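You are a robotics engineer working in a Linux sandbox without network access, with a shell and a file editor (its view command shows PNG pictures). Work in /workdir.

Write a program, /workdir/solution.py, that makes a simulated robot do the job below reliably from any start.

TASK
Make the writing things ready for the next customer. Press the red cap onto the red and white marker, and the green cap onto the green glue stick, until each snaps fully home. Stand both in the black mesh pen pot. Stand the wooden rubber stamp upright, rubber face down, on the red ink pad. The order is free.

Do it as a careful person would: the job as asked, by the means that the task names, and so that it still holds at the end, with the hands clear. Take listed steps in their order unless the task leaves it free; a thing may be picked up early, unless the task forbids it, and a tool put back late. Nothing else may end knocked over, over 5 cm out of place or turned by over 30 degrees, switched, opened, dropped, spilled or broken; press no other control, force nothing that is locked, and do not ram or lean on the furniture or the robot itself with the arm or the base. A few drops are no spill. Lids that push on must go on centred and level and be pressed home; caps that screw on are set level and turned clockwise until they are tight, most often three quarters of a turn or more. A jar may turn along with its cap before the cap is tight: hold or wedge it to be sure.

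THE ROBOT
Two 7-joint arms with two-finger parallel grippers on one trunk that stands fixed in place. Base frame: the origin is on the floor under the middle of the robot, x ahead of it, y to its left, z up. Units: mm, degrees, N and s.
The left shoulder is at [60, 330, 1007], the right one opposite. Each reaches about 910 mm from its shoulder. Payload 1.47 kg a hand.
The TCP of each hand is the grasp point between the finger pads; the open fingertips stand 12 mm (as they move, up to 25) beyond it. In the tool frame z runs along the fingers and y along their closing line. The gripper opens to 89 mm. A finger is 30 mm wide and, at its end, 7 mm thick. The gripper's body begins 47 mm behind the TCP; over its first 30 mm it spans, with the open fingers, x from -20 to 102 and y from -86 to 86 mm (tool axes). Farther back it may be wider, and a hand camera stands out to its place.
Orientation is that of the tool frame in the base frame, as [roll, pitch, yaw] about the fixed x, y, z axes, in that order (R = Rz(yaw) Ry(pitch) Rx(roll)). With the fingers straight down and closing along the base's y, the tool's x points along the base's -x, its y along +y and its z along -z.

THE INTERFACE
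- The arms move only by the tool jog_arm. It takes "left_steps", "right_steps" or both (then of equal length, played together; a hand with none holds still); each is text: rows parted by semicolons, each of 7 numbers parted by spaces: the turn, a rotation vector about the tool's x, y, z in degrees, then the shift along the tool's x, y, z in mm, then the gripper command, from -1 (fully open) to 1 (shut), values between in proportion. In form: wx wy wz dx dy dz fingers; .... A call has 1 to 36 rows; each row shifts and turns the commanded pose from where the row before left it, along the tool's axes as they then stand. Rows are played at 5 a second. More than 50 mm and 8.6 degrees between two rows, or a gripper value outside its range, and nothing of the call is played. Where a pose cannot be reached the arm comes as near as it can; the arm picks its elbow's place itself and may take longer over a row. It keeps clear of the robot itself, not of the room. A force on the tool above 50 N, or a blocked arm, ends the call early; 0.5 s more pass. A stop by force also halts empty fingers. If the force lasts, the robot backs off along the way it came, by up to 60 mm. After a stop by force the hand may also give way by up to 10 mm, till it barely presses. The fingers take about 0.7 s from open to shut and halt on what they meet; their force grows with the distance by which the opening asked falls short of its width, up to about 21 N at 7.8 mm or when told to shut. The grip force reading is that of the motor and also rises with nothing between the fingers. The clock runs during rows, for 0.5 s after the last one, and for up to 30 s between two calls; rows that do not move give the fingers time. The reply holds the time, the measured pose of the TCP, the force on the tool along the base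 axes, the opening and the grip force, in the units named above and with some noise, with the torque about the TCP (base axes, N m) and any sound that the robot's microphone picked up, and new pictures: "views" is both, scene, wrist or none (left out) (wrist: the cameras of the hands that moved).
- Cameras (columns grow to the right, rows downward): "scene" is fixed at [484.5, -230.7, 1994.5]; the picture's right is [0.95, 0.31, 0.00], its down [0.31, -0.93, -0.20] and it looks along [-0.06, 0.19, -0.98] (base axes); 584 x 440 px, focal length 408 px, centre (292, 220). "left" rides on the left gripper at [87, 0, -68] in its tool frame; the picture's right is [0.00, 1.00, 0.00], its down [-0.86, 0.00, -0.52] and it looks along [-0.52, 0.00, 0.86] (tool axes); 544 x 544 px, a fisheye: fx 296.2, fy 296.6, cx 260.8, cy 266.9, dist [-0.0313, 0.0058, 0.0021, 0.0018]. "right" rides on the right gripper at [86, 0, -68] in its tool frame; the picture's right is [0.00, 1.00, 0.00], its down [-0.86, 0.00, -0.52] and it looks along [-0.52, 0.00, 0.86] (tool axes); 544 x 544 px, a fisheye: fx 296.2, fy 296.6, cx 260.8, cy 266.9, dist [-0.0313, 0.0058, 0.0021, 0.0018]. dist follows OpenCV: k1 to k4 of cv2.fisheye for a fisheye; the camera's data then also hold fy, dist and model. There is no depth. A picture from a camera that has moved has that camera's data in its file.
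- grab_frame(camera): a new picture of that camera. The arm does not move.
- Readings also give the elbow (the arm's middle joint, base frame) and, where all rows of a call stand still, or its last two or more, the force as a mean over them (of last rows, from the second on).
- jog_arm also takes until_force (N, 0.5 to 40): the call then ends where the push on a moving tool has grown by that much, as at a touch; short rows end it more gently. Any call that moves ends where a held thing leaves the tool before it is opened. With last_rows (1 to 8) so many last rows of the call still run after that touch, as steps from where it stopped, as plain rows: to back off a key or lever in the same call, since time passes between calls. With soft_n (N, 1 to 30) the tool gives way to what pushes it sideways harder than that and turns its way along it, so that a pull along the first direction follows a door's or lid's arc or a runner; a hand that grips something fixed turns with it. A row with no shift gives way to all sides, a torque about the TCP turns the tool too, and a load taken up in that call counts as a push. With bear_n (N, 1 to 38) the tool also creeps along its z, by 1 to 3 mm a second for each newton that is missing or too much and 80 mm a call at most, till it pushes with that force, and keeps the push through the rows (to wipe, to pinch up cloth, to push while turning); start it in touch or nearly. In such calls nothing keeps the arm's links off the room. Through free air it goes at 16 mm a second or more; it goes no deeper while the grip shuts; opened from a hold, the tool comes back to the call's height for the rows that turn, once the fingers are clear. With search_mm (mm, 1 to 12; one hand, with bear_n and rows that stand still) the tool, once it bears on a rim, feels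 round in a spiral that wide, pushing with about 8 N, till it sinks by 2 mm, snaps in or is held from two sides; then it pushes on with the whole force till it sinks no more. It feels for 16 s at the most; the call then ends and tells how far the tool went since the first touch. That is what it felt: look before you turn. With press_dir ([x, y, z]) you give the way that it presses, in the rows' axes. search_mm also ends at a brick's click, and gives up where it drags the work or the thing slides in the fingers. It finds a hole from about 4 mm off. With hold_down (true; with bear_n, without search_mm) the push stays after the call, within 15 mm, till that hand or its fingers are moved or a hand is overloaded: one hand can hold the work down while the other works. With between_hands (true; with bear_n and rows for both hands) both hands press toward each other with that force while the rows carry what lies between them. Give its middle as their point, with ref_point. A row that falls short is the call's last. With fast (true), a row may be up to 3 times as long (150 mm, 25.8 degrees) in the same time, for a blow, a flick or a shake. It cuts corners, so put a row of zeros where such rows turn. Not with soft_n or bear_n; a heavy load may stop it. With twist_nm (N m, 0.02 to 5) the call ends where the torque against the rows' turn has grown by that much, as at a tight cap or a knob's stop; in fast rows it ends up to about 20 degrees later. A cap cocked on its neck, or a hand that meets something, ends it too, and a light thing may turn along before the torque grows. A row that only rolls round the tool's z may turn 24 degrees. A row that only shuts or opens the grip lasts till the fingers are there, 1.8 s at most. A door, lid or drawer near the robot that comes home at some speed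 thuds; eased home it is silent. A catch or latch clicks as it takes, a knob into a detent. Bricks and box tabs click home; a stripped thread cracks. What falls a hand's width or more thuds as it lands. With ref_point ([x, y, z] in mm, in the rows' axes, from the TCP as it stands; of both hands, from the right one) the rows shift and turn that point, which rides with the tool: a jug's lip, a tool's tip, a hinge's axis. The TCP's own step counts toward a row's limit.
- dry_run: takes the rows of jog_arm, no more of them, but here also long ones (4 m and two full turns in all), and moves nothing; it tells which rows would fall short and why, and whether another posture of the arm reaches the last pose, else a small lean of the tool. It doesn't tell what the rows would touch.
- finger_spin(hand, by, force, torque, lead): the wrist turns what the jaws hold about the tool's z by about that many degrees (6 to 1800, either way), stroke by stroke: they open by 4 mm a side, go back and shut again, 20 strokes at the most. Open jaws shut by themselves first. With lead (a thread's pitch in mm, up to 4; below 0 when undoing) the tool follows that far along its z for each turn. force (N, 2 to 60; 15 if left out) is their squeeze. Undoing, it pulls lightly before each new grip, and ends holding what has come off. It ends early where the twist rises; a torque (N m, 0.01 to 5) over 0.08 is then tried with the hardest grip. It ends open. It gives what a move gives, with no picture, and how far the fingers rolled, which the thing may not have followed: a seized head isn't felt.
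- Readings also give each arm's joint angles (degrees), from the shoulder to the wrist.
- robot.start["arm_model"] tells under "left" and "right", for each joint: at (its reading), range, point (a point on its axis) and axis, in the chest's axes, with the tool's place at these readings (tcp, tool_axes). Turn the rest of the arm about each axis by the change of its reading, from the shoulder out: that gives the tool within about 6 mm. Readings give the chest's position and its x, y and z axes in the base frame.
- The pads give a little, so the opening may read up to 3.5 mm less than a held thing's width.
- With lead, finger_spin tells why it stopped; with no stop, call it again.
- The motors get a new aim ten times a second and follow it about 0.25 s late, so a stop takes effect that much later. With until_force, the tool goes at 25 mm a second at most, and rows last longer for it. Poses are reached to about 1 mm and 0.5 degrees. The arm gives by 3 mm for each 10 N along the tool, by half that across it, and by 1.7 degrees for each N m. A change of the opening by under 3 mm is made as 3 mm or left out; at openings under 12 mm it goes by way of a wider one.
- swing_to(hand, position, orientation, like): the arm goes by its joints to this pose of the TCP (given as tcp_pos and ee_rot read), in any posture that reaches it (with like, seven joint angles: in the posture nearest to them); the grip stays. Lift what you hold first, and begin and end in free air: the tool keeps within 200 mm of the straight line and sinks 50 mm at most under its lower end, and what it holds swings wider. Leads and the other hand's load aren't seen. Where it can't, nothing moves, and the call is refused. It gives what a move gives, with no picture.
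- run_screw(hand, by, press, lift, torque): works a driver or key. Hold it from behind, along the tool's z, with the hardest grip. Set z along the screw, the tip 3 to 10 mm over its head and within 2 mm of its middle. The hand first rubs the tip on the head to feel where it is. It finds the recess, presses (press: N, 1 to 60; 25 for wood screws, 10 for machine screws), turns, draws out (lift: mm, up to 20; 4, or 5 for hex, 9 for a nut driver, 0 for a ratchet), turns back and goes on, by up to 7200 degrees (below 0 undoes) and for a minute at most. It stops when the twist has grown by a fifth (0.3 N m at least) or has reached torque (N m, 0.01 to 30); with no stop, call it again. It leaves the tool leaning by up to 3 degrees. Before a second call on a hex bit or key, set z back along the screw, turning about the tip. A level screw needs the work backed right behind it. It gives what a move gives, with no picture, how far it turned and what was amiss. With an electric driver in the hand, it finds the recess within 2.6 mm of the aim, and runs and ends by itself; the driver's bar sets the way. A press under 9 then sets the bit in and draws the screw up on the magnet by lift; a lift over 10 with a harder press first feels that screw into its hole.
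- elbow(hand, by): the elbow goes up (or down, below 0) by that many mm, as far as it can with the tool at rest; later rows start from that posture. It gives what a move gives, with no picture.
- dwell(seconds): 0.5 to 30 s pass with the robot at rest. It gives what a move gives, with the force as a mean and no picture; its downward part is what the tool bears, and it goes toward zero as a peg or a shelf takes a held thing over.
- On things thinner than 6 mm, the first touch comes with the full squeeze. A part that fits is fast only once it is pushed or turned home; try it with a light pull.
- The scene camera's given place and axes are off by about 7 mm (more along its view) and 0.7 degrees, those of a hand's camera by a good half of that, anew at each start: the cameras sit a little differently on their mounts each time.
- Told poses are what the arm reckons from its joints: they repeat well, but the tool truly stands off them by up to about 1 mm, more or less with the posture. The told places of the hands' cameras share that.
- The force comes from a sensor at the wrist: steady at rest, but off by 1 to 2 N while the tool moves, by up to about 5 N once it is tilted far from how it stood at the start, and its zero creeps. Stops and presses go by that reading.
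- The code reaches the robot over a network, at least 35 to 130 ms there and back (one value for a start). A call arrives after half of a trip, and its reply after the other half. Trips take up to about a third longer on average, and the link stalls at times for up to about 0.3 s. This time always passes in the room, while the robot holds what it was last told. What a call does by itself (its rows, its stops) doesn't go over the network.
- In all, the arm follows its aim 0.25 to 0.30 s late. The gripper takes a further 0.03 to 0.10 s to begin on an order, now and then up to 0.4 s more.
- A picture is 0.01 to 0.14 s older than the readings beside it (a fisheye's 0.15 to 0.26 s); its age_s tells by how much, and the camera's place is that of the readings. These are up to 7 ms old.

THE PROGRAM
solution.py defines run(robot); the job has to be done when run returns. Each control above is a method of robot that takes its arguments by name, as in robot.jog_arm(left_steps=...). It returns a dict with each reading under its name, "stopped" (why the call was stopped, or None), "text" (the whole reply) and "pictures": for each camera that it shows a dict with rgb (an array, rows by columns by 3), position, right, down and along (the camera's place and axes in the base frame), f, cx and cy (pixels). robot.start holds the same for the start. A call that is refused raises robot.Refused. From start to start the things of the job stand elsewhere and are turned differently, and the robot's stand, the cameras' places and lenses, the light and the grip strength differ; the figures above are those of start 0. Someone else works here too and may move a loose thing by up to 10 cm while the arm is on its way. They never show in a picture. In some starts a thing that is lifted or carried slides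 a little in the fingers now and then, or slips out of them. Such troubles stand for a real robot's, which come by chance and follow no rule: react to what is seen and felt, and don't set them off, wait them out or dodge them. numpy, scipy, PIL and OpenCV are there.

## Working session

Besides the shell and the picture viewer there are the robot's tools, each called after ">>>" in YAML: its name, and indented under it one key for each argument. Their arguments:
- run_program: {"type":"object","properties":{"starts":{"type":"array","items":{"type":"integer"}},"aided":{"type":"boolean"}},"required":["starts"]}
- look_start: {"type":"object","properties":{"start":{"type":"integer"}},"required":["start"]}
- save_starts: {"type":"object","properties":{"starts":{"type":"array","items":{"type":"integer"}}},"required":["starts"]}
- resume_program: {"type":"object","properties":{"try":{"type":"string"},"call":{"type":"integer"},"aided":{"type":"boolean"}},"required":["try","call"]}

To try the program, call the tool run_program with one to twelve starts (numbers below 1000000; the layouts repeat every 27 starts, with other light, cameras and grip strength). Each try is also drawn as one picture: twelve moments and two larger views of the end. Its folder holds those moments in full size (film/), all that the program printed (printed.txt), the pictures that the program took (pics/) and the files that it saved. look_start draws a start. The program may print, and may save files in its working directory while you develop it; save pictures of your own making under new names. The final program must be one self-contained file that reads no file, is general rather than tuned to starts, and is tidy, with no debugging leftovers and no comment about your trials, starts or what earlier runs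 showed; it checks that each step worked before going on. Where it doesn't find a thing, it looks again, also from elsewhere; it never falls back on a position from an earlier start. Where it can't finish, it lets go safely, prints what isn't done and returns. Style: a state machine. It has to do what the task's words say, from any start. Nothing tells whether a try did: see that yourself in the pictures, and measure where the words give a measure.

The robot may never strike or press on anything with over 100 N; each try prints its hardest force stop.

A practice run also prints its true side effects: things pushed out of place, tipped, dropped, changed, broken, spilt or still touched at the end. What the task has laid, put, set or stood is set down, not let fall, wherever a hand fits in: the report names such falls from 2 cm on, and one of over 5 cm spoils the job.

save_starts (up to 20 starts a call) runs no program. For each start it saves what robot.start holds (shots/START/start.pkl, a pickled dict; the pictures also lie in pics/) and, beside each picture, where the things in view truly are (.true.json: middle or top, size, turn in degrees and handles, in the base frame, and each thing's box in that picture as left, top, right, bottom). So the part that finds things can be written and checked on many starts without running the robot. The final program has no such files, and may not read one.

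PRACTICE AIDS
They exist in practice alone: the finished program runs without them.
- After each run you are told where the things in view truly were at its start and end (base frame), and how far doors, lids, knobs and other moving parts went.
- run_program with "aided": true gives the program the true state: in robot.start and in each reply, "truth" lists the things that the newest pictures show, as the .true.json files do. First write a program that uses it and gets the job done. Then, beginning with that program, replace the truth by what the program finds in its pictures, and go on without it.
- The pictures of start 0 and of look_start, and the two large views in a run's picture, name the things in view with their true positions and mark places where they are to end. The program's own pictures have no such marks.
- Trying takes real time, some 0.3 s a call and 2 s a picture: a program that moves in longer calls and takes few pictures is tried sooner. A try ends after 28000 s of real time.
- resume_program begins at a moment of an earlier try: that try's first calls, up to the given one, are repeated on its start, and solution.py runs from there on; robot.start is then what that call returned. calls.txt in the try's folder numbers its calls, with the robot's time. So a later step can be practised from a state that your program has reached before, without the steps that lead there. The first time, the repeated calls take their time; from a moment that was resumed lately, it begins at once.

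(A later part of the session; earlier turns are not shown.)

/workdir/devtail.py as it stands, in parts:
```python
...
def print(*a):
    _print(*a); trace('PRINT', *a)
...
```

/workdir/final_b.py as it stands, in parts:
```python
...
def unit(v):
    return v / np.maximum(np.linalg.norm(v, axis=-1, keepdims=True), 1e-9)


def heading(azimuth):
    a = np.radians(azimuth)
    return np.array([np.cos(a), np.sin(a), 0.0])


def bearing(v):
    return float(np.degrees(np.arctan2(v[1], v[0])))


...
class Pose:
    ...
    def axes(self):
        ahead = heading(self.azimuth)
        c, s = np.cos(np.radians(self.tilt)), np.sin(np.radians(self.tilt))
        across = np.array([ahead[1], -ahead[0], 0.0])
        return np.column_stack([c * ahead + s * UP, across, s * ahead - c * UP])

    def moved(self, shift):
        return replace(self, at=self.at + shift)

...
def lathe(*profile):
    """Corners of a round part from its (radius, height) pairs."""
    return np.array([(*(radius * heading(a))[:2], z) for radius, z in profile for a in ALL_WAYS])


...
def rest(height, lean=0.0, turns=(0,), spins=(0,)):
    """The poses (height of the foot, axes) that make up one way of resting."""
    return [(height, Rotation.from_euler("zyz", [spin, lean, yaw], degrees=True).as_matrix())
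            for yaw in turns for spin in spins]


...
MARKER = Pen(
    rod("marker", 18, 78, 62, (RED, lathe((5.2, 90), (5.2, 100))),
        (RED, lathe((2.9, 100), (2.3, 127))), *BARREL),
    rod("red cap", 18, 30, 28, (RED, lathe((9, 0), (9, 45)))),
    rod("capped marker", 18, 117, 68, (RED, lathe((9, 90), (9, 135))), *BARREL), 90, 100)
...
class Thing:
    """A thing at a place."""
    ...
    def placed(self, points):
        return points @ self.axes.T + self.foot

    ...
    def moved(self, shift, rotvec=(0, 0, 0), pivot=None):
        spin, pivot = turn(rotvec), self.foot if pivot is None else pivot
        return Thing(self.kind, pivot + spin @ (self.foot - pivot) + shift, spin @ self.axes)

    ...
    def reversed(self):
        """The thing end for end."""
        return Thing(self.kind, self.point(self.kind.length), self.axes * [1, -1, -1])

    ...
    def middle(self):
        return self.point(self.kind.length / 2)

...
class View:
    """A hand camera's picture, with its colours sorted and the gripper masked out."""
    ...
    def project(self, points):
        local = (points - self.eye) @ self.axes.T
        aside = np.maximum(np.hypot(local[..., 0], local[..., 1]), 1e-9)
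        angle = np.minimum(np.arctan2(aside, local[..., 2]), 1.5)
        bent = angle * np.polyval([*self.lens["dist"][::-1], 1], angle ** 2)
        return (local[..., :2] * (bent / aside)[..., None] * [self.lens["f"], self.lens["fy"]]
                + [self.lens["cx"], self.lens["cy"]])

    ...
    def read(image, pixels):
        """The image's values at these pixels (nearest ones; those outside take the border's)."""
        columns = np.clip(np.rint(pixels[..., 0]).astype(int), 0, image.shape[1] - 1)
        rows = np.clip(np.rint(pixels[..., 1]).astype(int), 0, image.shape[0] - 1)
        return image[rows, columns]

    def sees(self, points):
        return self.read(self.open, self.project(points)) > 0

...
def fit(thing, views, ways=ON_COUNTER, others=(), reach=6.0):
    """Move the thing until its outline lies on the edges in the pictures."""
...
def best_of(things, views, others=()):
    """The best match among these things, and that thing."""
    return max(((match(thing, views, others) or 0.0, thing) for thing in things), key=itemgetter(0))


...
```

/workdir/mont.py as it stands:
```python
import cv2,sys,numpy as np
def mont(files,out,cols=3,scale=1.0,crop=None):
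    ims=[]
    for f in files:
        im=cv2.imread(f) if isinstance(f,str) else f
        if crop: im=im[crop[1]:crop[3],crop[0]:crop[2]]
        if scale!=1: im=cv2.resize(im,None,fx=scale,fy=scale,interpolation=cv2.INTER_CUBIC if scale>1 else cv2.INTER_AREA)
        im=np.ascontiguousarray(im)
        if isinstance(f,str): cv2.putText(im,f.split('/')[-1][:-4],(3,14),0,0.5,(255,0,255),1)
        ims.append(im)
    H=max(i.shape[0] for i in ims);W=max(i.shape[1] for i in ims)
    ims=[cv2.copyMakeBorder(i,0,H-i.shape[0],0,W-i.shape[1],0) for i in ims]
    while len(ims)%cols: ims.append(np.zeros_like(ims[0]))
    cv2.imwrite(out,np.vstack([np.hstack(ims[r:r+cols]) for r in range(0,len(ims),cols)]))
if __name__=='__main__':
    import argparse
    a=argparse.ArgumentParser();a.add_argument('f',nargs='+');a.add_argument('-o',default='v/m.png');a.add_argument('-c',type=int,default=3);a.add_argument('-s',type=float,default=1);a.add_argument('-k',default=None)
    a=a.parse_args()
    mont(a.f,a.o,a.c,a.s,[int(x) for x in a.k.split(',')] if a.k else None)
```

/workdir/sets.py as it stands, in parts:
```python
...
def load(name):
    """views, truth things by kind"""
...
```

View /workdir/v/ends.png

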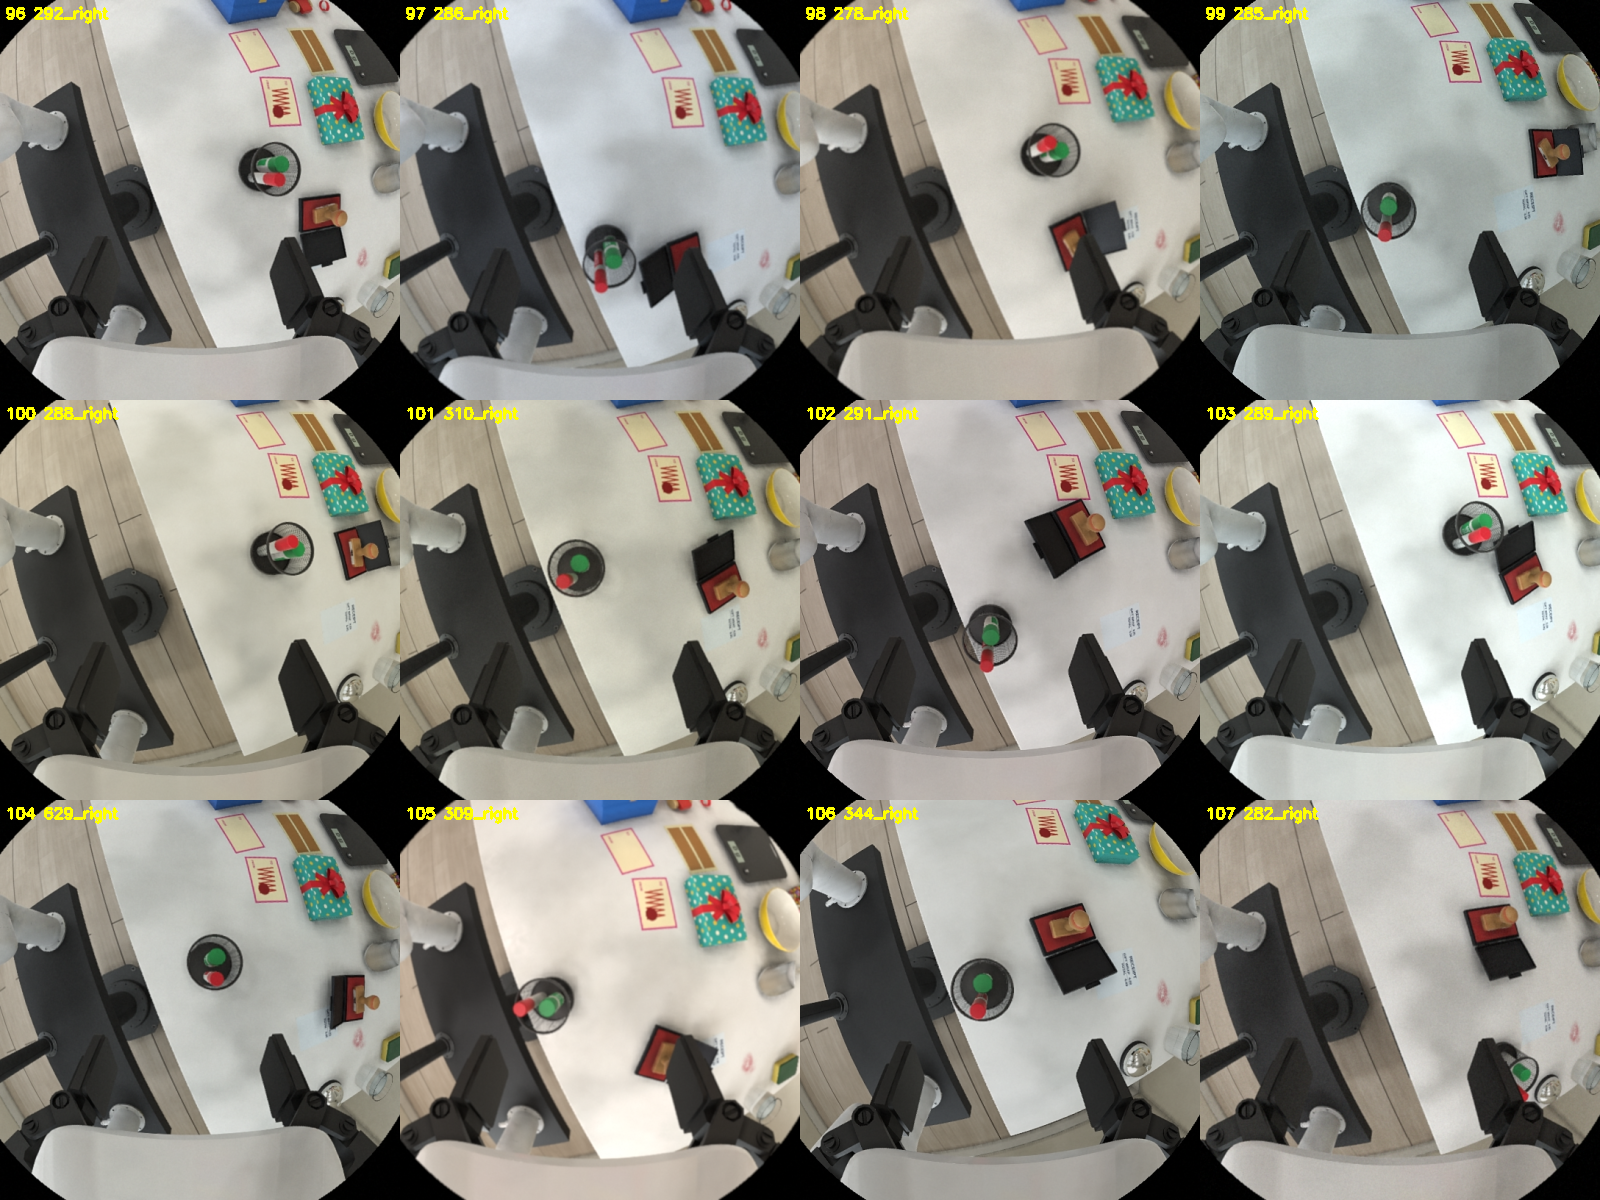

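View /workdir/v/s104.png

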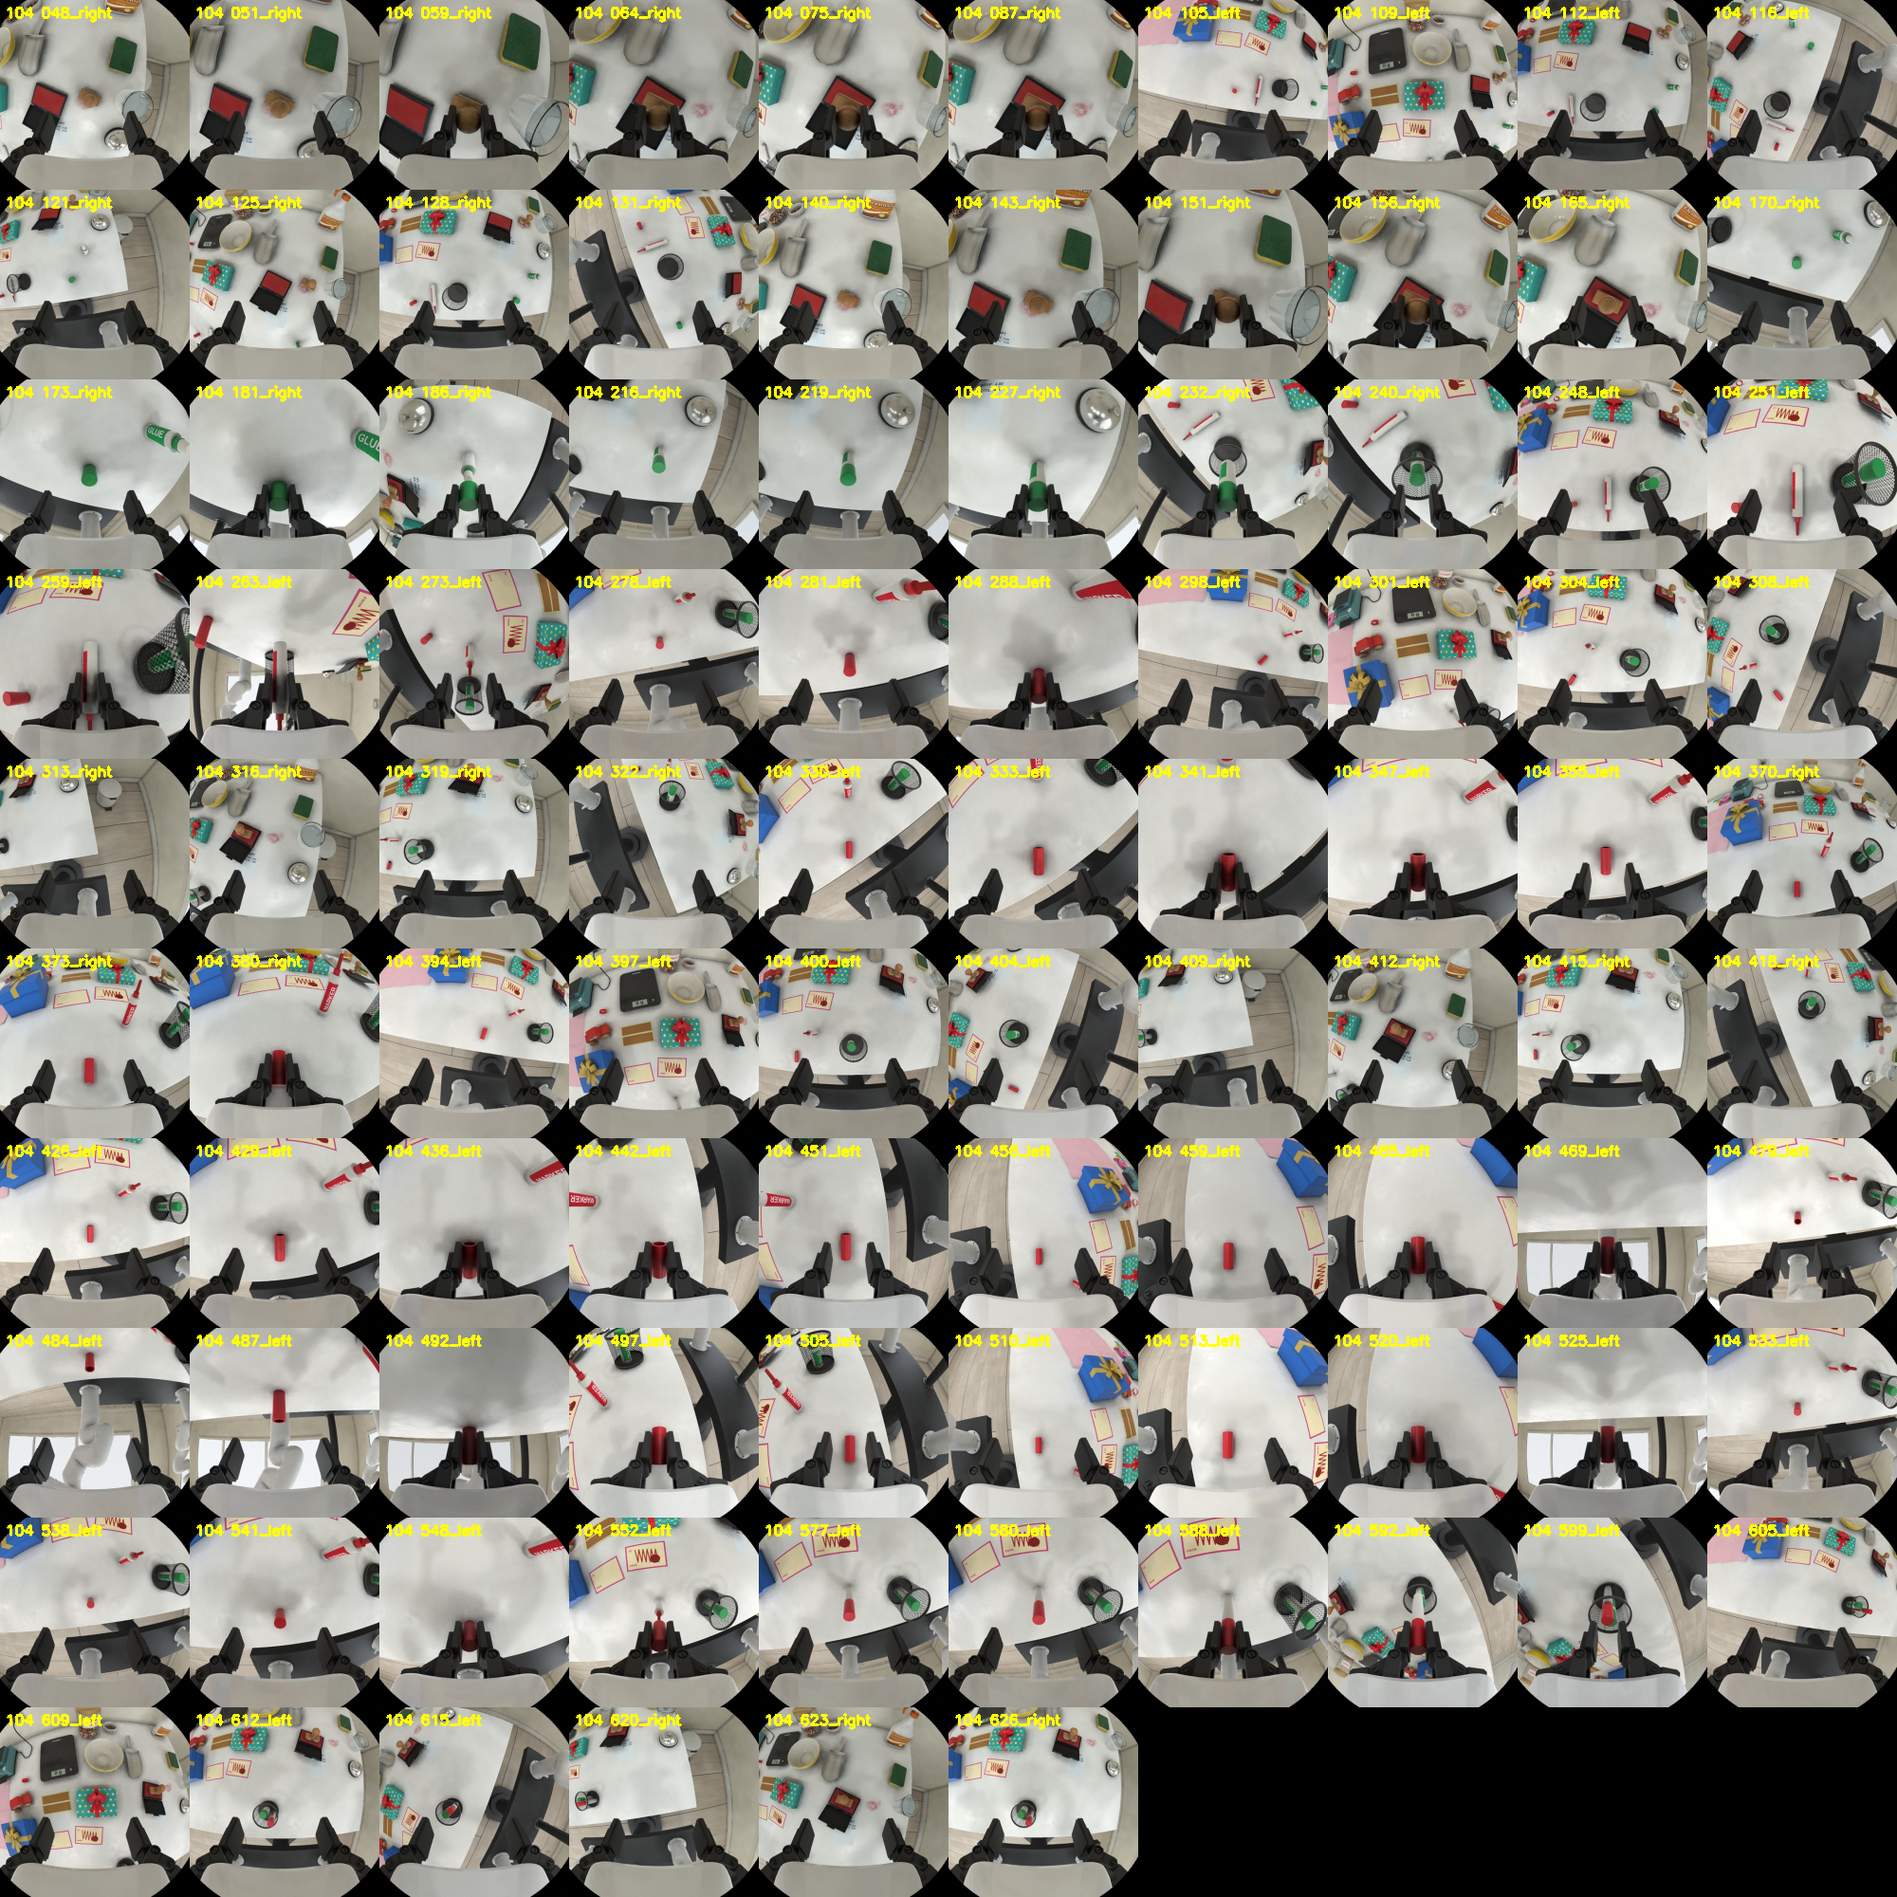

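```bash
cd /workdir; cat > t_104.py <<'EOF'
from dev import *
st=pickle.load(open('shots/23/start.pkl','rb'))
def view(name,opening):
    f='runs/038_start104/pics/'+name; side=name.split('_')[1]
    p=json.load(open(f+'.json')); p['rgb']=cv2.imread(f+'.png')[:,:,::-1].copy(); p0=st['pictures'][side]
    R0=Rotation.from_euler('xyz',st[side+'_ee_rot'],degrees=True).as_matrix(); A0=np.array([p0[k] for k in ('right','down','along')])
    A=np.array([p[k] for k in ('right','down','along')]); R=A.T@(A0@R0)
    at=np.array(p['position'])-R@(R0.T@(np.array(p0['position'])-st[side+'_tcp_pos']))
    return View(p,(at,R),opening,np.zeros(3))
T=[]
for name in ('355_left','451_left','505_left'):
    v=view(name,42); at,R=v.tool
    c=[Thing(MARKER.cap,np.zeros(3),ax) for _,ax in rest(9,90,[bearing(R[:,0])])][0]
    starts=[c.moved(np.array([*at[:2],919])+d*heading(bearing(R[:,0]))+e*R[:,1]-c.middle) for d in range(-20,41,10) for e in (-8,0,8)]
    s,cap=best_of([fit(t,[v],reach=12) for t in starts],[v])
    print(name,'tilt %.0f score %.2f'%(np.degrees(np.arctan2(R[2,0],-R[2,2])),s),cap.middle.round())
    for lab,end in (('near',cap),('far',cap.reversed())):
        spots=end.placed(lathe((0.15*18,0)))
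        print('  ',lab,'cos %.2f'%(unit(end.foot-v.eye)@end.axes[:,2]),'sees',v.sees(end.foot),'value',v.read(v.rgb,v.project(spots)).max(axis=1).min())
    p=v.project(cap.middle); T.append(cv2.warpAffine(v.rgb[...,::-1].copy(),np.array([[4,0,200-4*p[0]],[0,4,250-4*p[1]]]),(400,500),flags=cv2.INTER_CUBIC))
cv2.imwrite('v/m.png',np.hstack(T))
EOF
python3 t_104.py
```

```text
355_left tilt 20 score 0.99 [419. 283. 919.]
   near cos -0.39 sees True value 170
   far cos 0.15 sees True value 33
451_left tilt 20 score 0.99 [422. 277. 919.]
   near cos -0.44 sees True value 169
   far cos 0.22 sees True value 69
505_left tilt 50 score 0.99 [416. 277. 919.]
   near cos -0.06 sees True value 127
   far cos -0.18 sees True value 153
```

View /workdir/v/m.png

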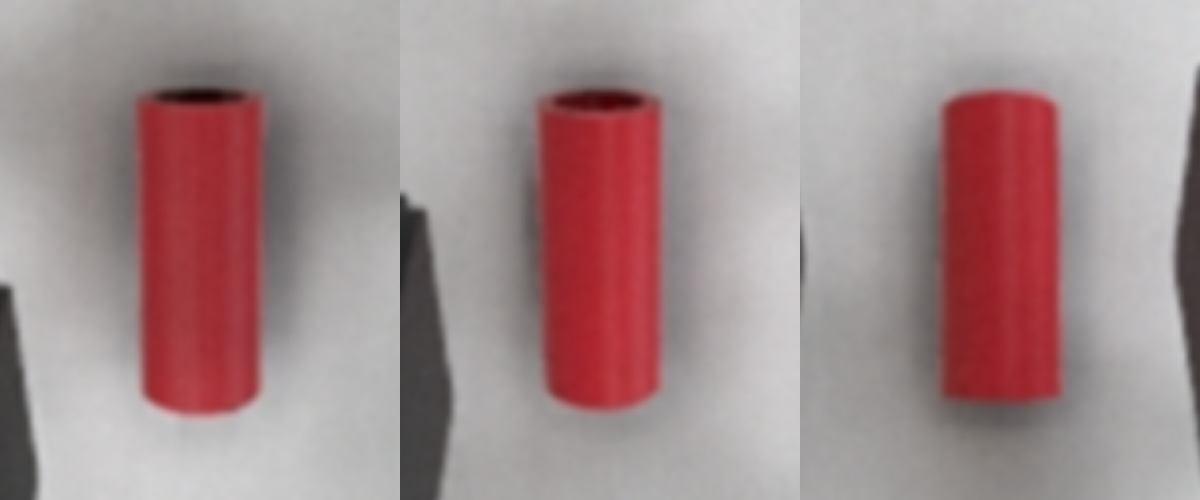

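```bash
cd /workdir && md5sum solution.py final_b.py && wc -l solution.py && python3 -m py_compile solution.py && echo compiled && grep -nE "truth|open\(|imwrite|imread|pickle|np\.load|np\.save|\.save\(" solution.py; grep -nE "^(import|from) " solution.py; ls -dt */ | head
```

```text
33076d978e50b2cb6b5d05a1bd38eb64  solution.py
33076d978e50b2cb6b5d05a1bd38eb64  final_b.py
1735 solution.py
compiled
11:import contextlib
12:import copy
13:import functools
14:import itertools
15:from collections import Counter, namedtuple
16:from dataclasses import dataclass, replace
17:from enum import Enum, auto
18:from operator import itemgetter
20:import cv2
21:import numpy as np
22:from scipy import ndimage
23:from scipy.spatial import ConvexHull, cKDTree
24:from scipy.spatial.transform import Rotation
__pycache__/
v/
runs/
src_036/
src_031/
src/
src_017/
src_016/
cand/
shots/
```

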